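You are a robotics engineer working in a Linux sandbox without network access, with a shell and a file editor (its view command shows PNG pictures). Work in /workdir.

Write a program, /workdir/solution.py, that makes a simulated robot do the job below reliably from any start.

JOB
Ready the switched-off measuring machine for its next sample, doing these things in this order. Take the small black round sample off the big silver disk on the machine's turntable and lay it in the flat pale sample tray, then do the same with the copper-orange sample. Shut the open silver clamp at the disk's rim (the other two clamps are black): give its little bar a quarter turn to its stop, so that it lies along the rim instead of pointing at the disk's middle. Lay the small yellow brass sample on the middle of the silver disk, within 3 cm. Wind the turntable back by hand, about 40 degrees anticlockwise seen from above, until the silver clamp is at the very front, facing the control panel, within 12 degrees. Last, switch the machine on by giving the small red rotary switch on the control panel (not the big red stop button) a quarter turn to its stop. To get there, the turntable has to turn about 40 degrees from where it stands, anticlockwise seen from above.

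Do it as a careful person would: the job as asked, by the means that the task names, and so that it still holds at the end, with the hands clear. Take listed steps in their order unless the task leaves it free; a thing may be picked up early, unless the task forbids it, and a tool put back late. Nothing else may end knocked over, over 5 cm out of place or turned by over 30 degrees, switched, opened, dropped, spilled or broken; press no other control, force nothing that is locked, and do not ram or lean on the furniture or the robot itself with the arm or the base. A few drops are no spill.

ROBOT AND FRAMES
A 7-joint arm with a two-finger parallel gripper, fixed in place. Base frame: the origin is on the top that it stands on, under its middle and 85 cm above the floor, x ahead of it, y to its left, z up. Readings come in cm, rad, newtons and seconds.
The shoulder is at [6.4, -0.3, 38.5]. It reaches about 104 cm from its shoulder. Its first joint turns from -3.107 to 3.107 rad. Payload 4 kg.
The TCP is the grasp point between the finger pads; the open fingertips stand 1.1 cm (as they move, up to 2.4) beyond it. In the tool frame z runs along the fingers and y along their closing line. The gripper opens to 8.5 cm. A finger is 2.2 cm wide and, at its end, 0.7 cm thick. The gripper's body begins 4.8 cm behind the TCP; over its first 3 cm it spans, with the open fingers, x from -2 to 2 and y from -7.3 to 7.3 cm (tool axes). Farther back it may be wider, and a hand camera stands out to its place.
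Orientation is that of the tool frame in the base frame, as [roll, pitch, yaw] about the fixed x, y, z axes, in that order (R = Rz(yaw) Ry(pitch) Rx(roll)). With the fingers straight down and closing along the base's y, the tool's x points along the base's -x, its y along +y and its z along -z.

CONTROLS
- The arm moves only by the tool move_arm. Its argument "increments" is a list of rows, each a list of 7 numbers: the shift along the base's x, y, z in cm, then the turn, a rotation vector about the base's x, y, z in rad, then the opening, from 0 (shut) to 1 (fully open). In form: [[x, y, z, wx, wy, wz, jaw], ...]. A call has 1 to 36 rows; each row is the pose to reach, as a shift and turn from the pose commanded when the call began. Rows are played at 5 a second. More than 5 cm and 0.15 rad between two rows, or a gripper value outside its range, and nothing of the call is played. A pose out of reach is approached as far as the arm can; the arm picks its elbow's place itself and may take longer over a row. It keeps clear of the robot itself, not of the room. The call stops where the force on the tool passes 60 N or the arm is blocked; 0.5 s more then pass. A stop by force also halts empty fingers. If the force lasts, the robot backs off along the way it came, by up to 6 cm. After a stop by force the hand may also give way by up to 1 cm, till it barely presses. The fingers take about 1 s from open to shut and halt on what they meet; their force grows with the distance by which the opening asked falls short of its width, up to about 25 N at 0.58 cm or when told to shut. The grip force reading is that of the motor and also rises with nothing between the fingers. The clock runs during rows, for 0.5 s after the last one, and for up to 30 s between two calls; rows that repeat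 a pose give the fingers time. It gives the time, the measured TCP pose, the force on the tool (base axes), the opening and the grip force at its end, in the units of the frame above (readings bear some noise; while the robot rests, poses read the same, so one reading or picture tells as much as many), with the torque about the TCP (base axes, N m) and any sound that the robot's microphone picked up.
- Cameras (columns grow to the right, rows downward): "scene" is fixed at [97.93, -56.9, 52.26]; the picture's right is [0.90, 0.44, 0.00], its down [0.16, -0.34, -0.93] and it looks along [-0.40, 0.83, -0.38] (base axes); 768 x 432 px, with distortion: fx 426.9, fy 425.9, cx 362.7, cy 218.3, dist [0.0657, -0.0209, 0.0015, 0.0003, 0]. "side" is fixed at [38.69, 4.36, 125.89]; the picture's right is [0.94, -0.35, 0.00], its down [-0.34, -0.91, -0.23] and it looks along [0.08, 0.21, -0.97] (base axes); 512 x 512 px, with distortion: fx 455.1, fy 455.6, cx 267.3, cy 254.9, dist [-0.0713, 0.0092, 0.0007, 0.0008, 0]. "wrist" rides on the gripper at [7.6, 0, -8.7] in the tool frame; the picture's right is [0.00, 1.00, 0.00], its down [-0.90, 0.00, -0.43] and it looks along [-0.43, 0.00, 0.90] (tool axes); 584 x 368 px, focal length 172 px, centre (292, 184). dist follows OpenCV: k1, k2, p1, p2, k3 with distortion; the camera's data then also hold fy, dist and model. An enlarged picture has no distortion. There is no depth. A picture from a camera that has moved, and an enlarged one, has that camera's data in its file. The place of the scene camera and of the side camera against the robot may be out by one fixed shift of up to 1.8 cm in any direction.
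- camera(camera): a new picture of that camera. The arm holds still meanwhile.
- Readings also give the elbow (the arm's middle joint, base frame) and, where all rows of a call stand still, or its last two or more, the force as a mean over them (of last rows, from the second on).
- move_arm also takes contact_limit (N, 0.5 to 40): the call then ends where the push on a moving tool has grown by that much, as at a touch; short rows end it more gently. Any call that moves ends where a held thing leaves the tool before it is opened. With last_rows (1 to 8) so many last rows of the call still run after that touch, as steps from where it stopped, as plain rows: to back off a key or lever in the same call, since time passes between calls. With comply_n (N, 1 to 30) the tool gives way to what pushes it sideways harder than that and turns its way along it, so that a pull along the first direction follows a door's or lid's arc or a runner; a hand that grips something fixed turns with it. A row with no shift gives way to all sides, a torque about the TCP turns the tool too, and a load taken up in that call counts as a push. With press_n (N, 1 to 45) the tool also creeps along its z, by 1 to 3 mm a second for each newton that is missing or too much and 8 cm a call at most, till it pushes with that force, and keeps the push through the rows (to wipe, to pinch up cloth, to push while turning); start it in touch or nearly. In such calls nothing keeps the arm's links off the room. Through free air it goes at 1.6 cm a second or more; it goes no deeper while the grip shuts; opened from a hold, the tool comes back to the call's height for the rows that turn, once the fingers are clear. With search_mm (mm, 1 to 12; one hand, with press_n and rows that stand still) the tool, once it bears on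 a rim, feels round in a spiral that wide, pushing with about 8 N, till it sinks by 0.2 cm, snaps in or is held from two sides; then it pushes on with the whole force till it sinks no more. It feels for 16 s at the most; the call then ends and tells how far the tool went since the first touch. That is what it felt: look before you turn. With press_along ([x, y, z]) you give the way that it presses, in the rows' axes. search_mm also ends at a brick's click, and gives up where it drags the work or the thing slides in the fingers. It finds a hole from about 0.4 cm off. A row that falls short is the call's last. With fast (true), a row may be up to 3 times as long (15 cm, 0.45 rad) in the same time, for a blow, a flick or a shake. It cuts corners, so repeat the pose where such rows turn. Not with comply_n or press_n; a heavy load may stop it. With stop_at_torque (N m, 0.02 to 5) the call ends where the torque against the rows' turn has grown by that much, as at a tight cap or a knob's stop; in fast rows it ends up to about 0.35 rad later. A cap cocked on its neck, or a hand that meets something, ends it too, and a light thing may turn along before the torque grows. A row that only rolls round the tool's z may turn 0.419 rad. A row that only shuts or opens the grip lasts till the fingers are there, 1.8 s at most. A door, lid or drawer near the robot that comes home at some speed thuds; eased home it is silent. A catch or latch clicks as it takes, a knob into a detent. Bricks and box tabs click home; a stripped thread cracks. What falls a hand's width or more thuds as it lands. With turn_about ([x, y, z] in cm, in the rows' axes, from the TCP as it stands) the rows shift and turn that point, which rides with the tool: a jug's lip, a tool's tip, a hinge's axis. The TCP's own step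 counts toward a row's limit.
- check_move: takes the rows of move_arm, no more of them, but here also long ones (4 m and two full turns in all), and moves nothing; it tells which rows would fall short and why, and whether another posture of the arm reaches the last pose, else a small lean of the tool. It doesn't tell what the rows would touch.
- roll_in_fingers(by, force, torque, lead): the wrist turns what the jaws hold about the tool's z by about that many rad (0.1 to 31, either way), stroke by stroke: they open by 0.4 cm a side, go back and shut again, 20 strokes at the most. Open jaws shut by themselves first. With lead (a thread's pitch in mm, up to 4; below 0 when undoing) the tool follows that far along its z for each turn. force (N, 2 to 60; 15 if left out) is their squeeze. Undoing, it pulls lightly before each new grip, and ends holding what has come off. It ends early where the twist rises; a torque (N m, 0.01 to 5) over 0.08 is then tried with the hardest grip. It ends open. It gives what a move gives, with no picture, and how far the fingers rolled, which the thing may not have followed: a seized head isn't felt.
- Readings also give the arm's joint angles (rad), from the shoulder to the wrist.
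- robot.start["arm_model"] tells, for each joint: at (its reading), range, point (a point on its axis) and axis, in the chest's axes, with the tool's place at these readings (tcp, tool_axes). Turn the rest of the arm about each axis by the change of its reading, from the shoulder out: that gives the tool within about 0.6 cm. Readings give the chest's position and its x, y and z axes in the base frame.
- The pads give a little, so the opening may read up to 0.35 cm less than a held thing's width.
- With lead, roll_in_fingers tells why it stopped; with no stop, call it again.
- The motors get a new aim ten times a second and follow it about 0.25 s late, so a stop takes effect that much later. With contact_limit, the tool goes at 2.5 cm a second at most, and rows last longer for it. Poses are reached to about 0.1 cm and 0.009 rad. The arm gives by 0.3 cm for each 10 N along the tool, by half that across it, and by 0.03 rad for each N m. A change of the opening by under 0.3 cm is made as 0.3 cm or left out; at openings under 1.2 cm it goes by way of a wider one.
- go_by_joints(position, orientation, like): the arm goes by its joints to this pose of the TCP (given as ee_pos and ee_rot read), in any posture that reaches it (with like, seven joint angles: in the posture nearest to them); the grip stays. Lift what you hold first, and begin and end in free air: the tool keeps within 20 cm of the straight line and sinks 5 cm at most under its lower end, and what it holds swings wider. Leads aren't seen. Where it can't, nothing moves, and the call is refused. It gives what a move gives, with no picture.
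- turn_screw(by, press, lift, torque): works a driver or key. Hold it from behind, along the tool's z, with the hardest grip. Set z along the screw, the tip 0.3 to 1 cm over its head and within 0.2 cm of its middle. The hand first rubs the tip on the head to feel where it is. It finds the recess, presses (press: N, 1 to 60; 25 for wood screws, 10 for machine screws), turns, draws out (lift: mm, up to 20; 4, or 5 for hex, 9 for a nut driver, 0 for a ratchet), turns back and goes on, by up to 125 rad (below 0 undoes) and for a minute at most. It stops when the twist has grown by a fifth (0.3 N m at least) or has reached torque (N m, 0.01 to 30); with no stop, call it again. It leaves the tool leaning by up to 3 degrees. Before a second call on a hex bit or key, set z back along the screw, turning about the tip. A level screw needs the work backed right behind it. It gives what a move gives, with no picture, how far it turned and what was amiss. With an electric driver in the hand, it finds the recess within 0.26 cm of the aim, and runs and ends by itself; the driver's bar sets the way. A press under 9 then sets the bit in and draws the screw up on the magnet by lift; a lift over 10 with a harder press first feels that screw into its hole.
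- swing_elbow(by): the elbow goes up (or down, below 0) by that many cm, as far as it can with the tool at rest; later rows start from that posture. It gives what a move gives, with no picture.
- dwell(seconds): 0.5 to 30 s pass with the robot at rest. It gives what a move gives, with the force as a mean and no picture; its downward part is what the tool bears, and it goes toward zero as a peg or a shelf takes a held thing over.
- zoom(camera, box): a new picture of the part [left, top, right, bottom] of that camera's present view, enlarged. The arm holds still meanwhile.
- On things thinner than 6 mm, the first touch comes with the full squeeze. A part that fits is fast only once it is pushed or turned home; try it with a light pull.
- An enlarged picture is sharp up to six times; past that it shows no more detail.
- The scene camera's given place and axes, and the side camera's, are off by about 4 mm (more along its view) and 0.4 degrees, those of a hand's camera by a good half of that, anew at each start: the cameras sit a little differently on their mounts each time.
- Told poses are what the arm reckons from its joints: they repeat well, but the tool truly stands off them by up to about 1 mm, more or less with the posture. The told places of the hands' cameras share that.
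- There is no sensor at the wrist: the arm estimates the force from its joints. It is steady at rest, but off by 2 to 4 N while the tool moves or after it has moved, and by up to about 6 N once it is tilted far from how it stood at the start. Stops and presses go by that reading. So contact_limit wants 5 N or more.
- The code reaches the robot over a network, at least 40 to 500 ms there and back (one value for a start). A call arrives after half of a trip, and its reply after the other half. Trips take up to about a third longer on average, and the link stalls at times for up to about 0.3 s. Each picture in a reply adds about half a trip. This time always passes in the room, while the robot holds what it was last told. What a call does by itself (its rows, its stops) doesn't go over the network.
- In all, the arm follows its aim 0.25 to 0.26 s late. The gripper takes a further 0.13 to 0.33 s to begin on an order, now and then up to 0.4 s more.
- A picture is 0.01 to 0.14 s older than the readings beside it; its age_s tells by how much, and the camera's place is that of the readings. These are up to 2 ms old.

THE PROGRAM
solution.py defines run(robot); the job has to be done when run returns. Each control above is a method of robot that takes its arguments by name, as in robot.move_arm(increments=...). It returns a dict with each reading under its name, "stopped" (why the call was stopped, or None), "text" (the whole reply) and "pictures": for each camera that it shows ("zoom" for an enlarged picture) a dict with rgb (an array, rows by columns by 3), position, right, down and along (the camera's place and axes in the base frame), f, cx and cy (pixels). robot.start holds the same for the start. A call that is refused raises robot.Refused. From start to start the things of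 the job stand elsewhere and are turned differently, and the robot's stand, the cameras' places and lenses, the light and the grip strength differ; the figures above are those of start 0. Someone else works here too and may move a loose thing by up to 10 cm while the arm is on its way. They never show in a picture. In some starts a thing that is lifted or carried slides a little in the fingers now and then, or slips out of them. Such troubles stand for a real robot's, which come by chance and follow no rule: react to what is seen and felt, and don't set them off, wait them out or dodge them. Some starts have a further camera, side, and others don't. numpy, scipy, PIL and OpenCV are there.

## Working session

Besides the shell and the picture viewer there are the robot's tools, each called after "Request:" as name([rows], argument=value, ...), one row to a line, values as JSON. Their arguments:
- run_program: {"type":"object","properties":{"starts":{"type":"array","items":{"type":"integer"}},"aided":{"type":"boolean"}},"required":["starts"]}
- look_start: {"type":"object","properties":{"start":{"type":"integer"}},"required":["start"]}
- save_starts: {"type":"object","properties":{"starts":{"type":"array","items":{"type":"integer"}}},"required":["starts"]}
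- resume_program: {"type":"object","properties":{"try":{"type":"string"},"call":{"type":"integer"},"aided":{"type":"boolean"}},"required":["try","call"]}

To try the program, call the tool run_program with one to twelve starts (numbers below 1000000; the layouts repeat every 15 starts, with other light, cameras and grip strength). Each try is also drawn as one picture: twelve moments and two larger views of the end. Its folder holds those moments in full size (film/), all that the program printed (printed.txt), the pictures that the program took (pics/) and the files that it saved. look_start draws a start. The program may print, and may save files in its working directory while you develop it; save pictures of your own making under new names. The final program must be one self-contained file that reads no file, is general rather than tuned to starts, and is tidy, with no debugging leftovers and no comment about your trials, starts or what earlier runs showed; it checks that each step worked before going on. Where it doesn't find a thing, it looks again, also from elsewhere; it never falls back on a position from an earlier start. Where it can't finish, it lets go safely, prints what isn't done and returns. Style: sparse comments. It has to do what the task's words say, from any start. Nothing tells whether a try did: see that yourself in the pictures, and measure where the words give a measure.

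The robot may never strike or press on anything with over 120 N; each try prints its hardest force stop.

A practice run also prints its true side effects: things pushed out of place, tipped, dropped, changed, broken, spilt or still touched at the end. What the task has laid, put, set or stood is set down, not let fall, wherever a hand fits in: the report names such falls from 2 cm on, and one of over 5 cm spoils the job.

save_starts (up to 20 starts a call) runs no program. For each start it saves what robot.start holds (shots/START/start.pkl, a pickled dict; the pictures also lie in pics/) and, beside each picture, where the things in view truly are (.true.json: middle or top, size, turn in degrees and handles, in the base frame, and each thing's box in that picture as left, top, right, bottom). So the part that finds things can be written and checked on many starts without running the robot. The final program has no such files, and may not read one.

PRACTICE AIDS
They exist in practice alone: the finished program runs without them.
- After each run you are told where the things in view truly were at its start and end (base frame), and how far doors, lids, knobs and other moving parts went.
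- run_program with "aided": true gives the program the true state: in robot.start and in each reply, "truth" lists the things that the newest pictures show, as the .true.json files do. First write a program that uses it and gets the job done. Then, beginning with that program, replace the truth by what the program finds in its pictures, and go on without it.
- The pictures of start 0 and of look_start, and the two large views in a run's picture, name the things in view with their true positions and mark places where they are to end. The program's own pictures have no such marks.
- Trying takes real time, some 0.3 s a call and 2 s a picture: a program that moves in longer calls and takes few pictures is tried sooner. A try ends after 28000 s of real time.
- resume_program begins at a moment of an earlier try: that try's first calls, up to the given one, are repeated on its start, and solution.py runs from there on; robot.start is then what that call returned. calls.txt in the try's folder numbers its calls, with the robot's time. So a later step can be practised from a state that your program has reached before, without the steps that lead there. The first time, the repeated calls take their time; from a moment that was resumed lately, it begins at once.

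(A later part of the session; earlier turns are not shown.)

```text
truly, at the end (base frame, cm): graphite sample middle [89.1, 6.4, 1.0], turned -75.0 degrees; sample tray middle [91.4, 8.1, 0.5], turned -145.0 degrees; copper sample middle [84.8, 5.8, 0.8], turned 122.0 degrees; front disk clamp middle [41.8, 43.8, 15.2], turned to 0.0 degrees (shut 0.0, open 90.0); brass sample middle [41.9, 60.2, 15.4], turned -126.0 degrees; middle of the circular disk top [41.9, 60.0, 14.8], turned 2.0 degrees; turntable middle [41.9, 60.0, 11.2], turned to 2.0 degrees (shut 0.0, open 360.0); mains switch middle [19.5, 25.7, 4.0], turned to 90.0 degrees (shut 0.0, open 90.0); jog right key middle [42.2, 17.2, 3.5], slid to -0.0 (shut 0.0, open 0.2); jog down key middle [38.6, 15.4, 3.5], slid to -0.0 (shut 0.0, open 0.2); jog up key middle [38.6, 19.3, 3.5], slid to -0.0 (shut 0.0, open 0.2); home key middle [48.5, 16.8, 3.5], slid to -0.0 (shut 0.0, open 0.2); jog left key middle [35.0, 17.2, 3.5], slid to -0.0 (shut 0.0, open 0.2); zero key middle [53.5, 16.8, 3.5], slid to -0.0 (shut 0.0, open 0.2); speed dial middle [28.8, 18.7, 4.0], turned to 60.0 degrees (shut 0.0, open 120.0); measure key middle [58.5, 16.8, 3.5], slid to -0.0 (shut 0.0, open 0.2)
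truly, parts that move: front disk clamp turns from 0 (shut) to 90 (open) degrees: 90 at the start, -0.1 to 90 on the way, 0 at the end; turntable turns from 0 (shut) to 360 (open) degrees: -40 at the start, -40 to 2 on the way, 2 at the end; mains switch turns from 0 (shut) to 90 (open) degrees: 0 at the start, 0 to 90.1 on the way, 90 at the end; arm head slides from 0 (shut) to 72 (open) mm: 0 at the start, 0 to 0 on the way, 0 at the end; arm carriage slides from 0 (shut) to 138 (open) mm: 0 at the start, 0 to 0 on the way, 0 at the end; jog right key slides from 0 (shut) to 2 (open) mm: -0 at the start, -0 to -0 on the way, -0 at the end; jog down key slides from 0 (shut) to 2 (open) mm: -0 at the start, -0 to -0 on the way, -0 at the end; jog up key slides from 0 (shut) to 2 (open) mm: -0 at the start, -0 to -0 on the way, -0 at the end
DONE

start 20: the program ran to its end; ended at 283 s after 139 calls; force stops 0; side effects: none; picture: runs/014_start20/film.png
truly, at the start (base frame, cm): graphite sample middle [41.8, 60.0, 15.5], turned 0.0 degrees; sample tray middle [96.1, 6.0, 0.5], turned 16.0 degrees; copper sample middle [43.2, 48.8, 15.3], turned -146.0 degrees; front disk clamp middle [30.9, 48.1, 15.2], turned to 90.0 degrees (shut 0.0, open 90.0); brass sample middle [58.8, 2.6, 0.6], turned 150.0 degrees; middle of the circular disk top [41.8, 60.0, 14.8], turned -40.0 degrees; turntable middle [41.8, 60.0, 11.2], turned to -40.0 degrees (shut 0.0, open 360.0); mains switch middle [19.5, 25.7, 4.0], turned to 0.0 degrees (shut 0.0, open 90.0); black sensor lead middle [50.0, 58.0, 38.5]; black filter lead middle [50.6, 59.2, 39.1]; home key middle [48.5, 16.8, 3.5], slid to -0.0 (shut 0.0, open 0.2); emergency stop middle [62.8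, 24.7, 5.5], slid to -0.0 (shut 0.0, open 0.6); zero key middle [53.5, 16.8, 3.5], slid to -0.0 (shut 0.0, open 0.2); sensor drum middle [56.0, 59.7, 29.1], turned to 0.0 degrees (shut 0.0, open 10.0); jog right key middle [42.2, 17.2, 3.5], slid to -0.0 (shut 0.0, open 0.2); jog up key middle [38.6, 19.3, 3.5], slid to -0.0 (shut 0.0, open 0.2)
truly, at the end (base frame, cm): graphite sample middle [98.0, 7.5, 1.0], turned -85.0 degrees; sample tray middle [96.1, 6.0, 0.5], turned 16.0 degrees; copper sample middle [102.8, 8.8, 0.8], turned 126.0 degrees; front disk clamp middle [41.9, 43.8, 15.2], turned to 0.0 degrees (shut 0.0, open 90.0); brass sample middle [41.9, 60.0, 15.4], turned -122.0 degrees; middle of the circular disk top [41.9, 60.0, 14.8], turned 2.0 degrees; turntable middle [41.9, 60.0, 11.2], turned to 2.3 degrees (shut 0.0, open 360.0); mains switch middle [19.5, 25.7, 4.0], turned to 90.0 degrees (shut 0.0, open 90.0); jog right key middle [42.2, 17.2, 3.5], slid to -0.0 (shut 0.0, open 0.2); jog down key middle [38.6, 15.4, 3.5], slid to -0.0 (shut 0.0, open 0.2); jog up key middle [38.6, 19.3, 3.5], slid to -0.0 (shut 0.0, open 0.2); home key middle [48.5, 16.8, 3.5], slid to -0.0 (shut 0.0, open 0.2); jog left key middle [35.0, 17.2, 3.5], slid to -0.0 (shut 0.0, open 0.2); zero key middle [53.5, 16.8, 3.5], slid to -0.0 (shut 0.0, open 0.2); speed dial middle [28.8, 18.7, 4.0], turned to 60.0 degrees (shut 0.0, open 120.0); measure key middle [58.5, 16.8, 3.5], slid to -0.0 (shut 0.0, open 0.2)
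truly, parts that move: front disk clamp turns from 0 (shut) to 90 (open) degrees: 90 at the start, -0.1 to 90 on the way, 0 at the end; turntable turns from 0 (shut) to 360 (open) degrees: -40 at the start, -40 to 2.3 on the way, 2.3 at the end; mains switch turns from 0 (shut) to 90 (open) degrees: 0 at the start, 0 to 90 on the way, 90 at the end; home key slides from 0 (shut) to 2 (open) mm: -0 at the start, -0 to -0 on the way, -0 at the end; emergency stop slides from 0 (shut) to 6 (open) mm: -0 at the start, -0 to -0 on the way, -0 at the end; zero key slides from 0 (shut) to 2 (open) mm: -0 at the start, -0 to -0 on the way, -0 at the end; sensor drum turns from 0 (shut) to 10 (open) degrees: 0 at the start, 0 to 0 on the way, 0 at the end; jog right key slides from 0 (shut) to 2 (open) mm: -0 at the start, -0 to -0 on the way, -0 at the end
DONE

start 21: the program ran to its end; ended at 306 s after 141 calls; force stops 0; side effects: none; picture: runs/014_start21/film.png
truly, at the start (base frame, cm): graphite sample middle [36.8, 60.0, 15.5], turned 0.0 degrees; sample tray middle [89.3, 3.2, 0.5], turned 123.0 degrees; copper sample middle [33.3, 48.9, 15.3], turned -25.0 degrees; front disk clamp middle [25.9, 48.1, 15.2], turned to 90.0 degrees (shut 0.0, open 90.0); brass sample middle [52.7, 0.6, 0.6], turned -82.0 degrees; middle of the circular disk top [36.8, 60.0, 14.8], turned -40.0 degrees; turntable middle [36.8, 60.0, 11.2], turned to -40.0 degrees (shut 0.0, open 360.0); mains switch middle [14.5, 25.7, 4.0], turned to 0.0 degrees (shut 0.0, open 90.0); black sensor lead middle [45.0, 58.0, 38.5]; black filter lead middle [45.6, 59.2, 39.1]; emergency stop middle [57.8, 24.7, 5.5], slid to -0.0 (shut 0.0, open 0.6); sensor drum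 middle [51.0, 59.7, 29.1], turned to 0.0 degrees (shut 0.0, open 10.0); zero key middle [48.5, 16.8, 3.5], slid to -0.0 (shut 0.0, open 0.2); measure key middle [53.5, 16.8, 3.5], slid to -0.0 (shut 0.0, open 0.2); home key middle [43.5, 16.8, 3.5], slid to -0.0 (shut 0.0, open 0.2); scan key middle [58.5, 16.8, 3.5], slid to -0.0 (shut 0.0, open 0.2)
truly, at the end (base frame, cm): graphite sample middle [87.4, 4.4, 1.0], turned -80.0 degrees; sample tray middle [89.3, 3.2, 0.5], turned 123.0 degrees; copper sample middle [83.5, 6.7, 0.8], turned -131.0 degrees; front disk clamp middle [36.7, 43.8, 15.2], turned to 0.0 degrees (shut 0.0, open 90.0); brass sample middle [36.9, 60.0, 15.4], turned 2.0 degrees; middle of the circular disk top [36.9, 60.0, 14.8], turned 2.0 degrees; turntable middle [36.9, 60.0, 11.2], turned to 1.8 degrees (shut 0.0, open 360.0); mains switch middle [14.5, 25.7, 4.0], turned to 90.0 degrees (shut 0.0, open 90.0); jog right key middle [37.2, 17.2, 3.5], slid to -0.0 (shut 0.0, open 0.2); jog down key middle [33.6, 15.4, 3.5], slid to -0.0 (shut 0.0, open 0.2); jog up key middle [33.6, 19.3, 3.5], slid to -0.0 (shut 0.0, open 0.2); home key middle [43.5, 16.8, 3.5], slid to -0.0 (shut 0.0, open 0.2); jog left key middle [30.0, 17.2, 3.5], slid to -0.0 (shut 0.0, open 0.2); zero key middle [48.5, 16.8, 3.5], slid to -0.0 (shut 0.0, open 0.2); speed dial middle [23.8, 18.7, 4.0], turned to 60.0 degrees (shut 0.0, open 120.0); measure key middle [53.5, 16.8, 3.5], slid to -0.0 (shut 0.0, open 0.2)
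truly, parts that move: front disk clamp turns from 0 (shut) to 90 (open) degrees: 90 at the start, -0 to 90 on the way, 0 at the end; turntable turns from 0 (shut) to 360 (open) degrees: -40 at the start, -40 to 1.8 on the way, 1.8 at the end; mains switch turns from 0 (shut) to 90 (open) degrees: 0 at the start, 0 to 90 on the way, 90 at the end; emergency stop slides from 0 (shut) to 6 (open) mm: -0 at the start, -0 to -0 on the way, -0 at the end; sensor drum turns from 0 (shut) to 10 (open) degrees: 0 at the start, 0 to 0 on the way, 0 at the end; zero key slides from 0 (shut) to 2 (open) mm: -0 at the start, -0 to -0 on the way, -0 at the end; measure key slides from 0 (shut) to 2 (open) mm: -0 at the start, -0 to -0 on the way, -0 at the end; home key slides from 0 (shut) to 2 (open) mm: -0 at the start, -0 to -0 on the way, -0 at the end
DONE

start 22: the program ran to its end; ended at 49 s after 31 calls; force stops 0; side effects: sample graphite is still touched; sample graphite doesn't lie flat; picture: runs/014_start22/film.png
truly, at the start (base frame, cm): graphite sample middle [36.8, 60.0, 15.5], turned 0.0 degrees; sample tray middle [64.6, 0.0, 0.5], turned 105.0 degrees; copper sample middle [34.7, 69.9, 15.3], turned 114.0 degrees; front disk clamp middle [25.9, 48.1, 15.2], turned to 90.0 degrees (shut 0.0, open 90.0); brass sample middle [81.1, 0.8, 0.6], turned -119.0 degrees; middle of the circular disk top [36.8, 60.0, 14.8], turned -40.0 degrees; turntable middle [36.8, 60.0, 11.2], turned to -40.0 degrees (shut 0.0, open 360.0); mains switch middle [14.5, 25.7, 4.0], turned to 0.0 degrees (shut 0.0, open 90.0); arm head middle [17.0, 65.3, 44.2], slid to 0.0 (shut 0.0, open 7.2); blue air hose middle [-6.4, 49.7, 19.7]; red air hose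 middle [-7.3, 51.9, 20.0]; black trigger lead middle [20.5, 63.0, 59.9]; grey probe lead middle [19.9, 64.1, 63.9]; grey shutter lead middle [19.8, 65.4, 63.2]; white probe cable middle [-7.4, 56.5, 17.6]; arm carriage middle [6.0, 75.3, 49.8], slid to 0.0 (shut 0.0, open 13.8)
truly, at the end (base frame, cm): graphite sample middle [53.0, -5.3, 13.5], turned -67.0 degrees; sample tray middle [64.6, 0.0, 0.5], turned 105.0 degrees; copper sample middle [34.7, 69.9, 15.3], turned 114.0 degrees; front disk clamp middle [25.9, 48.1, 15.2], turned to 90.0 degrees (shut 0.0, open 90.0); brass sample middle [81.1, 0.8, 0.6], turned -119.0 degrees; middle of the circular disk top [36.8, 60.0, 14.8], turned -40.0 degrees; turntable middle [36.8, 60.0, 11.2], turned to -40.0 degrees (shut 0.0, open 360.0); mains switch middle [14.5, 25.7, 4.0], turned to 0.0 degrees (shut 0.0, open 90.0); steel sample middle [63.2, -6.8, 0.8], turned 105.0 degrees; alumina sample middle [68.4, -2.2, 0.9], turned 105.0 degrees; measure key middle [53.5, 16.8, 3.5], slid to -0.0 (shut 0.0, open 0.2); zero key middle [48.5, 16.8, 3.5], slid to -0.0 (shut 0.0, open 0.2); scan key middle [58.5, 16.8, 3.5], slid to -0.0 (shut 0.0, open 0.2); home key middle [43.5, 16.8, 3.5], slid to -0.0 (shut 0.0, open 0.2); jog right key middle [37.2, 17.2, 3.5], slid to -0.0 (shut 0.0, open 0.2); jog down key middle [33.6, 15.4, 3.5], slid to -0.0 (shut 0.0, open 0.2)
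truly, parts that move: front disk clamp turns from 0 (shut) to 90 (open) degrees: 90 at the start, 90 to 90 on the way, 90 at the end; turntable turns from 0 (shut) to 360 (open) degrees: -40 at the start, -40 to -40 on the way, -40 at the end; mains switch turns from 0 (shut) to 90 (open) degrees: 0 at the start, 0 to 0 on the way, 0 at the end; arm head slides from 0 (shut) to 72 (open) mm: 0 at the start, 0 to 0 on the way, 0 at the end; arm carriage slides from 0 (shut) to 138 (open) mm: 0 at the start, 0 to 0 on the way, 0 at the end; jog right key slides from 0 (shut) to 2 (open) mm: -0 at the start, -0 to -0 on the way, -0 at the end; jog down key slides from 0 (shut) to 2 (open) mm: -0 at the start, -0 to -0 on the way, -0 at the end; jog up key slides from 0 (shut) to 2 (open) mm: -0 at the start, -0 to -0 on the way, -0 at the end
y", line 507, in transfer
    lay(kind)
    ~~~^^^^^^
  File "solution.py", line 473, in lay_in_tray
    raise Failure("there is no room in the tray")
<run_path>.Failure: there is no room in the tray

start 23: the program ran to its end; ended at 329 s after 153 calls; force stops 0; side effects: none; picture: runs/014_start23/film.png
truly, at the start (base frame, cm): graphite sample middle [41.8, 60.0, 15.5], turned 0.0 degrees; sample tray middle [86.8, 8.0, 0.5], turned -83.0 degrees; copper sample middle [35.3, 54.6, 15.3], turned -51.0 degrees; front disk clamp middle [30.9, 48.1, 15.2], turned to 90.0 degrees (shut 0.0, open 90.0); brass sample middle [68.2, -3.9, 0.6], turned 52.0 degrees; middle of the circular disk top [41.8, 60.0, 14.8], turned -40.0 degrees; turntable middle [41.8, 60.0, 11.2], turned to -40.0 degrees (shut 0.0, open 360.0); mains switch middle [19.5, 25.7, 4.0], turned to 0.0 degrees (shut 0.0, open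 90.0); arm head middle [22.0, 65.3, 44.2], slid to 0.0 (shut 0.0, open 7.2); black trigger lead middle [25.5, 63.0, 59.9]; grey probe lead middle [24.9, 64.1, 63.9]; grey shutter lead middle [24.8, 65.4, 63.2]; blue air hose middle [-1.4, 49.7, 19.7]; red air hose middle [-2.3, 51.9, 20.0]; second belt pulley middle [19.4, 49.8, 11.3], turned to 358.1 degrees (shut 0.0, open 360.0); black sensor lead middle [50.0, 58.0, 38.5]
truly, at the end (base frame, cm): graphite sample middle [87.3, 4.0, 1.0], turned -66.0 degrees; sample tray middle [86.8, 8.0, 0.5], turned -83.0 degrees; copper sample middle [89.9, 8.4, 0.8], turned -127.0 degrees; front disk clamp middle [41.8, 43.8, 15.2], turned to 0.0 degrees (shut 0.0, open 90.0); brass sample middle [41.9, 60.0, 15.4], turned 172.0 degrees; middle of the circular disk top [41.9, 60.0, 14.8], turned 2.0 degrees; turntable middle [41.9, 60.0, 11.2], turned to 1.9 degrees (shut 0.0, open 360.0); mains switch middle [19.5, 25.7, 4.0], turned to 90.0 degrees (shut 0.0, open 90.0); jog right key middle [42.2, 17.2, 3.5], slid to -0.0 (shut 0.0, open 0.2); jog down key middle [38.6, 15.4, 3.5], slid to -0.0 (shut 0.0, open 0.2); jog up key middle [38.6, 19.3, 3.5], slid to -0.0 (shut 0.0, open 0.2); home key middle [48.5, 16.8, 3.5], slid to -0.0 (shut 0.0, open 0.2); jog left key middle [35.0, 17.2, 3.5], slid to -0.0 (shut 0.0, open 0.2); zero key middle [53.5, 16.8, 3.5], slid to -0.0 (shut 0.0, open 0.2); speed dial middle [28.8, 18.7, 4.0], turned to 60.0 degrees (shut 0.0, open 120.0); measure key middle [58.5, 16.8, 3.5], slid to -0.0 (shut 0.0, open 0.2)
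truly, parts that move: front disk clamp turns from 0 (shut) to 90 (open) degrees: 90 at the start, -0 to 90 on the way, 0 at the end; turntable turns from 0 (shut) to 360 (open) degrees: -40 at the start, -40 to 1.9 on the way, 1.9 at the end; mains switch turns from 0 (shut) to 90 (open) degrees: 0 at the start, 0 to 90 on the way, 90 at the end; arm head slides from 0 (shut) to 72 (open) mm: 0 at the start, 0 to 0 on the way, 0 at the end; second belt pulley turns from 0 (shut) to 360 (open) degrees: 358.1 at the start, -17.1 to 358.2 on the way, -17.1 at the end; jog right key slides from 0 (shut) to 2 (open) mm: -0 at the start, -0 to -0 on the way, -0 at the end; jog down key slides from 0 (shut) to 2 (open) mm: -0 at the start, -0 to -0 on the way, -0 at the end; jog up key slides from 0 (shut) to 2 (open) mm: -0 at the start, -0 to -0 on the way, -0 at the end
DONE

start 24: the program ran to its end; ended at 304 s after 141 calls; force stops 0; side effects: none; picture: runs/014_start24/film.png
truly, at the start (base frame, cm): graphite sample middle [36.8, 60.0, 15.5], turned 0.0 degrees; sample tray middle [87.4, 7.7, 0.5], turned -113.0 degrees; copper sample middle [38.1, 54.2, 15.3], turned 97.0 degrees; front disk clamp middle [25.9, 48.1, 15.2], turned to 90.0 degrees (shut 0.0, open 90.0); brass sample middle [79.2, -9.5, 0.6], turned -142.0 degrees; middle of the circular disk top [36.8, 60.0, 14.8], turned -40.0 degrees; turntable middle [36.8, 60.0, 11.2], turned to -40.0 degrees (shut 0.0, open 360.0); mains switch middle [14.5, 25.7, 4.0], turned to 0.0 degrees (shut 0.0, open 90.0); home key middle [43.5, 16.8, 3.5], slid to -0.0 (shut 0.0, open 0.2); zero key middle [48.5, 16.8, 3.5], slid to -0.0 (shut 0.0, open 0.2); measure key middle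 [53.5, 16.8, 3.5], slid to -0.0 (shut 0.0, open 0.2); jog right key middle [37.2, 17.2, 3.5], slid to -0.0 (shut 0.0, open 0.2); jog down key middle [33.6, 15.4, 3.5], slid to -0.0 (shut 0.0, open 0.2)
truly, at the end (base frame, cm): graphite sample middle [87.2, 4.5, 1.0], turned -80.0 degrees; sample tray middle [87.4, 7.7, 0.5], turned -113.0 degrees; copper sample middle [82.8, 4.2, 0.8], turned 0.0 degrees; front disk clamp middle [36.7, 43.8, 15.2], turned to 0.0 degrees (shut 0.0, open 90.0); brass sample middle [36.9, 60.0, 15.4], turned 0.0 degrees; middle of the circular disk top [36.9, 60.0, 14.8], turned 2.0 degrees; turntable middle [36.9, 60.0, 11.2], turned to 1.8 degrees (shut 0.0, open 360.0); mains switch middle [14.5, 25.7, 4.0], turned to 90.0 degrees (shut 0.0, open 90.0); jog right key middle [37.2, 17.2, 3.5], slid to -0.0 (shut 0.0, open 0.2); jog down key middle [33.6, 15.4, 3.5], slid to -0.0 (shut 0.0, open 0.2); jog up key middle [33.6, 19.3, 3.5], slid to -0.0 (shut 0.0, open 0.2); home key middle [43.5, 16.8, 3.5], slid to -0.0 (shut 0.0, open 0.2); jog left key middle [30.0, 17.2, 3.5], slid to -0.0 (shut 0.0, open 0.2); zero key middle [48.5, 16.8, 3.5], slid to -0.0 (shut 0.0, open 0.2); speed dial middle [23.8, 18.7, 4.0], turned to 60.0 degrees (shut 0.0, open 120.0); measure key middle [53.5, 16.8, 3.5], slid to -0.0 (shut 0.0, open 0.2)
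truly, parts that move: front disk clamp turns from 0 (shut) to 90 (open) degrees: 90 at the start, -0.1 to 90 on the way, 0 at the end; turntable turns from 0 (shut) to 360 (open) degrees: -40 at the start, -40 to 1.8 on the way, 1.8 at the end; mains switch turns from 0 (shut) to 90 (open) degrees: 0 at the start, 0 to 90 on the way, 90 at the end; home key slides from 0 (shut) to 2 (open) mm: -0 at the start, -0 to -0 on the way, -0 at the end; zero key slides from 0 (shut) to 2 (open) mm: -0 at the start, -0 to -0 on the way, -0 at the end; measure key slides from 0 (shut) to 2 (open) mm: -0 at the start, -0 to -0 on the way, -0 at the end; jog right key slides from 0 (shut) to 2 (open) mm: -0 at the start, -0 to -0 on the way, -0 at the end; jog down key slides from 0 (shut) to 2 (open) mm: -0 at the start, -0 to -0 on the way, -0 at the end
DONE

start 25: the program ran to its end; ended at 289 s after 139 calls; force stops 0; side effects: none; picture: runs/014_start25/film.png
truly, at the start (base frame, cm): graphite sample middle [36.8, 60.0, 15.5], turned 0.0 degrees; sample tray middle [76.5, 19.7, 0.5], turned 90.0 degrees; copper sample middle [30.2, 53.6, 15.3], turned -54.0 degrees; front disk clamp middle [25.9, 48.1, 15.2], turned to 90.0 degrees (shut 0.0, open 90.0); brass sample middle [64.5, -4.2, 0.6], turned 57.0 degrees; middle of the circular disk top [36.8, 60.0, 14.8], turned -40.0 degrees; turntable middle [36.8, 60.0, 11.2], turned to -40.0 degrees (shut 0.0, open 360.0); mains switch middle [14.5, 25.7, 4.0], turned to 0.0 degrees (shut 0.0, open 90.0); black sensor lead middle [45.0, 58.0, 38.5]; black filter lead middle [45.6, 59.2, 39.1]; sensor drum middle [51.0, 59.7, 29.1], turned to 0.0 degrees (shut 0.0, open 10.0); sensor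 head middle [60.6, 63.8, 42.7], slid to 0.0 (shut 0.0, open 5.0); right disk clamp middle [52.8, 57.5, 15.2], turned to -0.0 degrees (shut 0.0, open 90.0); emergency stop middle [57.8, 24.7, 5.5], slid to -0.0 (shut 0.0, open 0.6); circular disk middle [36.8, 60.0, 14.6], turned -40.0 degrees; home key middle [43.5, 16.8, 3.5], slid to -0.0 (shut 0.0, open 0.2)
truly, at the end (base frame, cm): graphite sample middle [76.5, 23.7, 1.0], turned -64.0 degrees; sample tray middle [76.5, 19.7, 0.5], turned 90.0 degrees; copper sample middle [75.6, 18.7, 0.8], turned 145.0 degrees; front disk clamp middle [36.8, 43.8, 15.2], turned to 0.0 degrees (shut 0.0, open 90.0); brass sample middle [36.8, 60.0, 15.4], turned 176.0 degrees; middle of the circular disk top [36.9, 60.0, 14.8], turned 2.0 degrees; turntable middle [36.9, 60.0, 11.2], turned to 2.1 degrees (shut 0.0, open 360.0); mains switch middle [14.5, 25.7, 4.0], turned to 90.0 degrees (shut 0.0, open 90.0); jog right key middle [37.2, 17.2, 3.5], slid to -0.0 (shut 0.0, open 0.2); jog down key middle [33.6, 15.4, 3.5], slid to -0.0 (shut 0.0, open 0.2); jog up key middle [33.6, 19.3, 3.5], slid to -0.0 (shut 0.0, open 0.2); home key middle [43.5, 16.8, 3.5], slid to -0.0 (shut 0.0, open 0.2); jog left key middle [30.0, 17.2, 3.5], slid to -0.0 (shut 0.0, open 0.2); zero key middle [48.5, 16.8, 3.5], slid to -0.0 (shut 0.0, open 0.2); speed dial middle [23.8, 18.7, 4.0], turned to 60.0 degrees (shut 0.0, open 120.0); measure key middle [53.5, 16.8, 3.5], slid to -0.0 (shut 0.0, open 0.2)
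truly, parts that move: front disk clamp turns from 0 (shut) to 90 (open) degrees: 90 at the start, -0 to 90 on the way, 0 at the end; turntable turns from 0 (shut) to 360 (open) degrees: -40 at the start, -40 to 2.1 on the way, 2.1 at the end; mains switch turns from 0 (shut) to 90 (open) degrees: 0 at the start, 0 to 90 on the way, 90 at the end; sensor drum turns from 0 (shut) to 10 (open) degrees: 0 at the start, 0 to 0 on the way, 0 at the end; sensor head slides from 0 (shut) to 50 (open) mm: 0 at the start, 0 to 0 on the way, 0 at the end; right disk clamp turns from 0 (shut) to 90 (open) degrees: -0 at the start, -0 to -0 on the way, 0 at the end; emergency stop slides from 0 (shut) to 6 (open) mm: -0 at the start, -0 to -0 on the way, -0 at the end; home key slides from 0 (shut) to 2 (open) mm: -0 at the start, -0 to -0 on the way, -0 at the end
DONE

start 26: the program ran to its end; ended at 294 s after 143 calls; force stops 0; side effects: none; picture: runs/014_start26/film.png
truly, at the start (base frame, cm): graphite sample middle [36.8, 60.0, 15.5], turned 0.0 degrees; sample tray middle [75.9, 9.7, 0.5], turned 97.0 degrees; copper sample middle [25.6, 57.6, 15.3], turned -50.0 degrees; front disk clamp middle [25.9, 48.1, 15.2], turned to 90.0 degrees (shut 0.0, open 90.0); brass sample middle [55.1, 10.7, 0.6], turned -49.0 degrees; middle of the circular disk top [36.8, 60.0, 14.8], turned -40.0 degrees; turntable middle [36.8, 60.0, 11.2], turned to -40.0 degrees (shut 0.0, open 360.0); mains switch middle [14.5, 25.7, 4.0], turned to 0.0 degrees (shut 0.0, open 90.0); black sensor lead middle [45.0, 58.0, 38.5]; black filter lead middle [45.6, 59.2, 39.1]; black trigger lead middle [20.5, 63.0, 59.9]; sensor drum middle [51.0, 59.7, 29.1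], turned to 0.0 degrees (shut 0.0, open 10.0); arm head middle [17.0, 65.3, 44.2], slid to 0.0 (shut 0.0, open 7.2); grey probe lead middle [19.9, 64.1, 63.9]; grey shutter lead middle [19.8, 65.4, 63.2]; sensor head middle [60.6, 63.8, 42.7], slid to 0.0 (shut 0.0, open 5.0)
truly, at the end (base frame, cm): graphite sample middle [74.6, 12.6, 1.0], turned -72.0 degrees; sample tray middle [75.9, 9.7, 0.5], turned 97.0 degrees; copper sample middle [78.2, 16.1, 0.8], turned -128.0 degrees; front disk clamp middle [36.8, 43.8, 15.2], turned to 0.0 degrees (shut 0.0, open 90.0); brass sample middle [36.9, 60.1, 15.4], turned 13.0 degrees; middle of the circular disk top [36.9, 60.0, 14.8], turned 2.0 degrees; turntable middle [36.9, 60.0, 11.2], turned to 2.0 degrees (shut 0.0, open 360.0); mains switch middle [14.5, 25.7, 4.0], turned to 90.0 degrees (shut 0.0, open 90.0); jog right key middle [37.2, 17.2, 3.5], slid to -0.0 (shut 0.0, open 0.2); jog down key middle [33.6, 15.4, 3.5], slid to -0.0 (shut 0.0, open 0.2); jog up key middle [33.6, 19.3, 3.5], slid to -0.0 (shut 0.0, open 0.2); home key middle [43.5, 16.8, 3.5], slid to -0.0 (shut 0.0, open 0.2); jog left key middle [30.0, 17.2, 3.5], slid to -0.0 (shut 0.0, open 0.2); zero key middle [48.5, 16.8, 3.5], slid to -0.0 (shut 0.0, open 0.2); speed dial middle [23.8, 18.7, 4.0], turned to 60.0 degrees (shut 0.0, open 120.0); measure key middle [53.5, 16.8, 3.5], slid to -0.0 (shut 0.0, open 0.2)
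truly, parts that move: front disk clamp turns from 0 (shut) to 90 (open) degrees: 90 at the start, -0 to 90 on the way, 0 at the end; turntable turns from 0 (shut) to 360 (open) degrees: -40 at the start, -40 to 2 on the way, 2 at the end; mains switch turns from 0 (shut) to 90 (open) degrees: 0 at the start, 0 to 90 on the way, 90 at the end; sensor drum turns from 0 (shut) to 10 (open) degrees: 0 at the start, 0 to 0 on the way, 0 at the end; arm head slides from 0 (shut) to 72 (open) mm: 0 at the start, 0 to 0 on the way, 0 at the end; sensor head slides from 0 (shut) to 50 (open) mm: 0 at the start, 0 to 0 on the way, 0 at the end; jog right key slides from 0 (shut) to 2 (open) mm: -0 at the start, -0 to -0 on the way, -0 at the end; jog down key slides from 0 (shut) to 2 (open) mm: -0 at the start, -0 to -0 on the way, -0 at the end
DONE

start 27: the program ran to its end; ended at 311 s after 143 calls; force stops 0; side effects: none; picture: runs/014_start27/film.png
truly, at the start (base frame, cm): graphite sample middle [36.8, 60.0, 15.5], turned 0.0 degrees; sample tray middle [85.4, -1.0, 0.5], turned 96.0 degrees; copper sample middle [28.9, 65.6, 15.3], turned 176.0 degrees; front disk clamp middle [25.9, 48.1, 15.2], turned to 90.0 degrees (shut 0.0, open 90.0); brass sample middle [47.8, -7.9, 0.6], turned -43.0 degrees; middle of the circular disk top [36.8, 60.0, 14.8], turned -40.0 degrees; turntable middle [36.8, 60.0, 11.2], turned to -40.0 degrees (shut 0.0, open 360.0); mains switch middle [14.5, 25.7, 4.0], turned to 0.0 degrees (shut 0.0, open 90.0); home key middle [43.5, 16.8, 3.5], slid to -0.0 (shut 0.0, open 0.2); zero key middle [48.5, 16.8, 3.5], slid to -0.0 (shut 0.0, open 0.2); jog right key middle [37.2, 17.2, 3.5], slid to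 -0.0 (shut 0.0, open 0.2); measure key middle [53.5, 16.8, 3.5], slid to -0.0 (shut 0.0, open 0.2); jog down key middle [33.6, 15.4, 3.5], slid to -0.0 (shut 0.0, open 0.2); jog up key middle [33.6, 19.3, 3.5], slid to -0.0 (shut 0.0, open 0.2); scan key middle [58.5, 16.8, 3.5], slid to -0.0 (shut 0.0, open 0.2); emergency stop middle [57.8, 24.7, 5.5], slid to -0.0 (shut 0.0, open 0.6)
truly, at the end (base frame, cm): graphite sample middle [83.3, 0.6, 1.0], turned -83.0 degrees; sample tray middle [85.4, -1.0, 0.5], turned 96.0 degrees; copper sample middle [88.1, 3.2, 0.8], turned 77.0 degrees; front disk clamp middle [36.8, 43.8, 15.2], turned to 0.0 degrees (shut 0.0, open 90.0); brass sample middle [37.1, 60.0, 15.4], turned 23.0 degrees; middle of the circular disk top [36.9, 60.0, 14.8], turned 2.0 degrees; turntable middle [36.9, 60.0, 11.2], turned to 2.1 degrees (shut 0.0, open 360.0); mains switch middle [14.5, 25.7, 4.0], turned to 90.0 degrees (shut 0.0, open 90.0); jog right key middle [37.2, 17.2, 3.5], slid to -0.0 (shut 0.0, open 0.2); jog down key middle [33.6, 15.4, 3.5], slid to -0.0 (shut 0.0, open 0.2); jog up key middle [33.6, 19.3, 3.5], slid to -0.0 (shut 0.0, open 0.2); home key middle [43.5, 16.8, 3.5], slid to -0.0 (shut 0.0, open 0.2); jog left key middle [30.0, 17.2, 3.5], slid to -0.0 (shut 0.0, open 0.2); zero key middle [48.5, 16.8, 3.5], slid to -0.0 (shut 0.0, open 0.2); speed dial middle [23.8, 18.7, 4.0], turned to 60.0 degrees (shut 0.0, open 120.0); measure key middle [53.5, 16.8, 3.5], slid to -0.0 (shut 0.0, open 0.2)
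truly, parts that move: front disk clamp turns from 0 (shut) to 90 (open) degrees: 90 at the start, -0.1 to 90 on the way, 0 at the end; turntable turns from 0 (shut) to 360 (open) degrees: -40 at the start, -40 to 2.1 on the way, 2.1 at the end; mains switch turns from 0 (shut) to 90 (open) degrees: 0 at the start, 0 to 90 on the way, 90 at the end; home key slides from 0 (shut) to 2 (open) mm: -0 at the start, -0 to -0 on the way, -0 at the end; zero key slides from 0 (shut) to 2 (open) mm: -0 at the start, -0 to -0 on the way, -0 at the end; jog right key slides from 0 (shut) to 2 (open) mm: -0 at the start, -0 to -0 on the way, -0 at the end; measure key slides from 0 (shut) to 2 (open) mm: -0 at the start, -0 to -0 on the way, -0 at the end; jog down key slides from 0 (shut) to 2 (open) mm: -0 at the start, -0 to -0 on the way, -0 at the end
DONE
```

```bash
cd /workdir; for d in runs/014_*; do echo == $d; grep -a "SLID\|MOVED\|SOUND\|STOP" $d/log.txt | grep -av "changed by as much" | cut -c1-190; done
```

```text
== runs/014_start16
   SLID graphite sample [-0.59  0.14  2.3 ] tilt 0 [80.2, 1.4, 6.8] 3.88 49.4
   SLID graphite sample [-0.5   1.17  7.01] tilt 0 [86.0, 2.7, 1.0] 3.88 111.9
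   SLID copper sample [-0.75  0.13  2.21] tilt 0 [81.8, 1.4, 3.2] 3.88 111.9
   SLID graphite sample [1.54 1.13 5.83] tilt 0 [86.0, 2.7, 1.0] 3.88 116.6
   SLID copper sample [-0.78  0.14  2.19] tilt 0 [81.8, 1.3, 0.8] 3.88 116.6
== runs/014_start17
   MOVED graphite sample [41.9, 38.6, 20.0] -> [68.5, 8.5, 0.7] tilt 0 near black tcp [68.86, 8.17, 15.7] 48.1
   STOP near black move_arm stopped in row 13: the held thing left the tool; the commanded pose is now the measured one [68.86, 8.17, 15.7] 2.69 48.1
   SOUND heard: thud 48.1
   SLID graphite sample [-0.16  1.4   7.43] tilt 0 [83.1, 6.7, 1.0] 3.9 152.4
   SLID copper sample [-0.83  0.06  2.12] tilt 0 [78.0, 6.7, 3.1] 3.9 152.4
   SLID graphite sample [1.78 1.38 6.25] tilt 0 [83.1, 6.7, 1.0] 3.9 157.3
   SLID copper sample [-0.77 -0.03  2.17] tilt 0 [78.1, 6.8, 0.8] 3.9 157.3
== runs/014_start18
   SLID copper sample [-0.8  -0.03  2.54] tilt 33 [68.3, 17.1, 12.9] 3.77 99.4
   SLID graphite sample [-0.96  3.52  6.31] tilt 0 [80.2, 17.1, 1.0] 3.77 106.9
   SLID copper sample [-0.73 -0.06  2.51] tilt 3 [75.8, 15.2, 3.1] 3.77 106.9
   SLID graphite sample [1.05 3.26 5.31] tilt 0 [80.2, 17.1, 1.0] 3.77 111.5
   SLID copper sample [-0.79 -0.07  2.56] tilt 1 [76.0, 15.0, 0.8] 3.77 111.5
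== runs/014_start19
   MOVED copper sample [53.4, 56.1, 15.3] -> [50.3, 64.2, 15.3] tilt 0 near copper tcp [52.94, 54.84, 19.5] 108.4
   SLID copper sample [-0.99  0.06  2.2 ] tilt 25 [42.0, 38.4, 19.7] 3.88 142.4
   SLID copper sample [-1.23  0.06  2.37] tilt 29 [78.5, 6.8, 12.8] 3.81 146.5
   SLID copper sample [-6.05 -0.49  5.48] tilt 1 [81.4, 0.8, 0.5] 0.63 155.7
   STOP tray move_arm stopped in row 6: the held thing left the tool; the commanded pose is now the measured one [79.93, -0.29, 8.47] 0.63 155.7
   SLID graphite sample [0.44 0.47 7.01] tilt 0 [89.1, 6.4, 1.0] 3.92 200.2
   SLID copper sample [-0.74 -0.04  2.13] tilt 1 [84.6, 5.8, 3.2] 3.92 200.2
   SLID graphite sample [2.16 0.44 5.29] tilt 0 [89.1, 6.4, 1.0] 3.92 205.1
   SLID copper sample [-0.78  0.08  2.1 ] tilt 0 [84.8, 5.7, 0.8] 3.92 205.1
   SLID brass sample [-0.78  0.04  2.25] tilt 7 [42.1, 38.5, 19.7] 3.88 281.7
== runs/014_start20
   MOVED graphite sample [91.9, 6.9, 7.0] -> [91.8, 6.8, 6.7] tilt 0 traycheck tcp None None
   SLID graphite sample [-5.09  0.99  6.13] tilt 0 [98.0, 7.5, 1.0] 3.91 111.4
   SLID copper sample [-0.67  0.15  2.  ] tilt 10 [96.6, 8.2, 6.9] 3.91 111.4
   SLID graphite sample [-5.03  0.98 -0.83] tilt 0 [98.0, 7.5, 1.0] 3.91 115.1
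   SLID copper sample [-0.68  0.12  2.07] tilt 10 [102.6, 8.8, 3.3] 3.91 115.1
   SLID graphite sample [-3.21  1.02 -2.14] tilt 0 [98.0, 7.5, 1.0] 3.91 119.7
   SLID copper sample [-0.66  0.13  2.04] tilt 9 [102.8, 8.8, 1.1] 3.91 119.7
   MOVED copper sample [102.8, 8.8, 1.1] -> [102.8, 8.8, 0.8] tilt 0 traycheck tcp [101.37, 8.81, 2.69] 121.8
== runs/014_start21
   SLID graphite sample [-0.11  2.52  6.31] tilt 0 [87.4, 4.4, 1.0] 3.89 120.5
   SLID copper sample [-0.96 -0.01  2.06] tilt 0 [83.4, 6.6, 3.1] 3.89 120.5
   SLID graphite sample [1.58 2.58 4.76] tilt 0 [87.4, 4.4, 1.0] 3.89 125.5
   SLID copper sample [-0.92 -0.05  2.05] tilt 0 [83.5, 6.7, 0.8] 3.89 125.5
== runs/014_start22
== runs/014_start23
   SLID copper sample [-4.43 -6.46 -2.24] tilt 0 [35.3, 54.6, 15.3] 3.94 43.0
   SLID graphite sample [-0.68 -0.02  1.92] tilt 0 [41.7, 54.0, 21.5] 3.94 45.5
   SLID graphite sample [-3.97  2.91  7.12] tilt 0 [87.3, 4.0, 1.0] 3.91 118.9
   SLID copper sample [-0.78  0.01  2.06] tilt 0 [84.4, 5.8, 6.7] 3.91 118.9
   SLID graphite sample [-5.18  2.87  0.32] tilt 0 [87.3, 4.0, 1.0] 3.91 122.8
   SLID copper sample [-0.81  0.    2.08] tilt 1 [89.8, 8.4, 3.2] 3.91 122.8
   SLID graphite sample [-3.38  2.82 -1.42] tilt 0 [87.3, 4.0, 1.0] 3.91 127.6
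   SLID copper sample [-0.83 -0.02  1.99] tilt 0 [89.9, 8.4, 0.8] 3.91 127.6
   MOVED brass sample [68.2, -3.9, 0.6] -> [67.7, 3.3, 0.6] tilt 0 near brass tcp [67.45, -3.88, 4.96] 190.2
== runs/014_start24
   SLID copper sample [-4.67  0.92 -2.41] tilt 0 [38.1, 54.2, 15.3] 3.92 41.5
   SLID graphite sample [-0.71  0.04  1.88] tilt 0 [37.1, 54.0, 21.4] 3.92 44.0
   SLID copper sample [-5.28  1.03  5.94] tilt 0 [38.1, 54.2, 15.3] 3.92 44.0
   SLID graphite sample [-0.7   0.02  1.95] tilt 15 [37.0, 38.4, 20.0] 3.92 46.1
   SLID graphite sample [0.39 0.04 6.94] tilt 0 [87.2, 4.5, 1.0] 3.88 117.8
   SLID copper sample [-0.8   0.07  2.06] tilt 1 [82.7, 4.2, 3.2] 3.88 117.8
   SLID graphite sample [ 2.14 -0.01  5.31] tilt 0 [87.2, 4.5, 1.0] 3.88 122.8
   SLID copper sample [-0.75 -0.03  2.12] tilt 0 [82.9, 4.3, 0.8] 3.88 122.8
== runs/014_start25
   SLID copper sample [-4.81 -6.88 -2.63] tilt 0 [30.2, 53.6, 15.3] 3.95 38.2
   SLID graphite sample [-0.74 -0.01  1.89] tilt 0 [37.1, 53.9, 21.4] 3.95 40.6
   SLID graphite sample [-4.82 -3.77  0.73] tilt 0 [76.5, 23.7, 1.0] 3.91 114.0
   SLID copper sample [-0.81 -0.03  2.08] tilt 1 [75.5, 18.6, 3.2] 3.91 114.0
   SLID graphite sample [-2.95 -3.57 -0.82] tilt 0 [76.5, 23.7, 1.0] 3.91 118.8
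   SLID copper sample [-0.83 -0.1   2.04] tilt 0 [75.7, 18.8, 0.8] 3.91 118.8
== runs/014_start26
   SLID graphite sample [-5.14  0.18  5.81] tilt 0 [74.6, 12.6, 1.0] 3.93 108.8
   SLID copper sample [-0.81  0.01  2.1 ] tilt 0 [73.7, 12.0, 6.6] 3.93 108.8
   SLID graphite sample [-5.24  0.09 -1.08] tilt 0 [74.6, 12.6, 1.0] 3.93 112.3
   SLID copper sample [-0.78  0.03  2.08] tilt 0 [78.2, 16.0, 3.3] 3.93 112.3
   SLID graphite sample [-3.12  0.13 -2.39] tilt 0 [74.6, 12.6, 1.0] 3.93 117.3
   SLID copper sample [-0.8  -0.02  2.06] tilt 0 [78.2, 16.1, 0.8] 3.93 117.3
== runs/014_start27
   SLID graphite sample [-5.43  0.73  5.47] tilt 0 [83.3, 0.6, 1.0] 3.91 113.1
   SLID copper sample [-0.79  0.07  2.1 ] tilt 0 [82.5, 1.0, 6.7] 3.91 113.1
   SLID graphite sample [-5.37  0.76 -1.41] tilt 0 [83.3, 0.6, 1.0] 3.91 116.8
   SLID copper sample [-0.78  0.13  2.09] tilt 0 [88.0, 3.2, 3.2] 3.91 116.8
   SLID graphite sample [-3.37  0.68 -2.79] tilt 0 [83.3, 0.6, 1.0] 3.91 121.6
   SLID copper sample [-0.78  0.12  2.09] tilt 0 [88.2, 3.2, 0.8] 3.91 121.6
```

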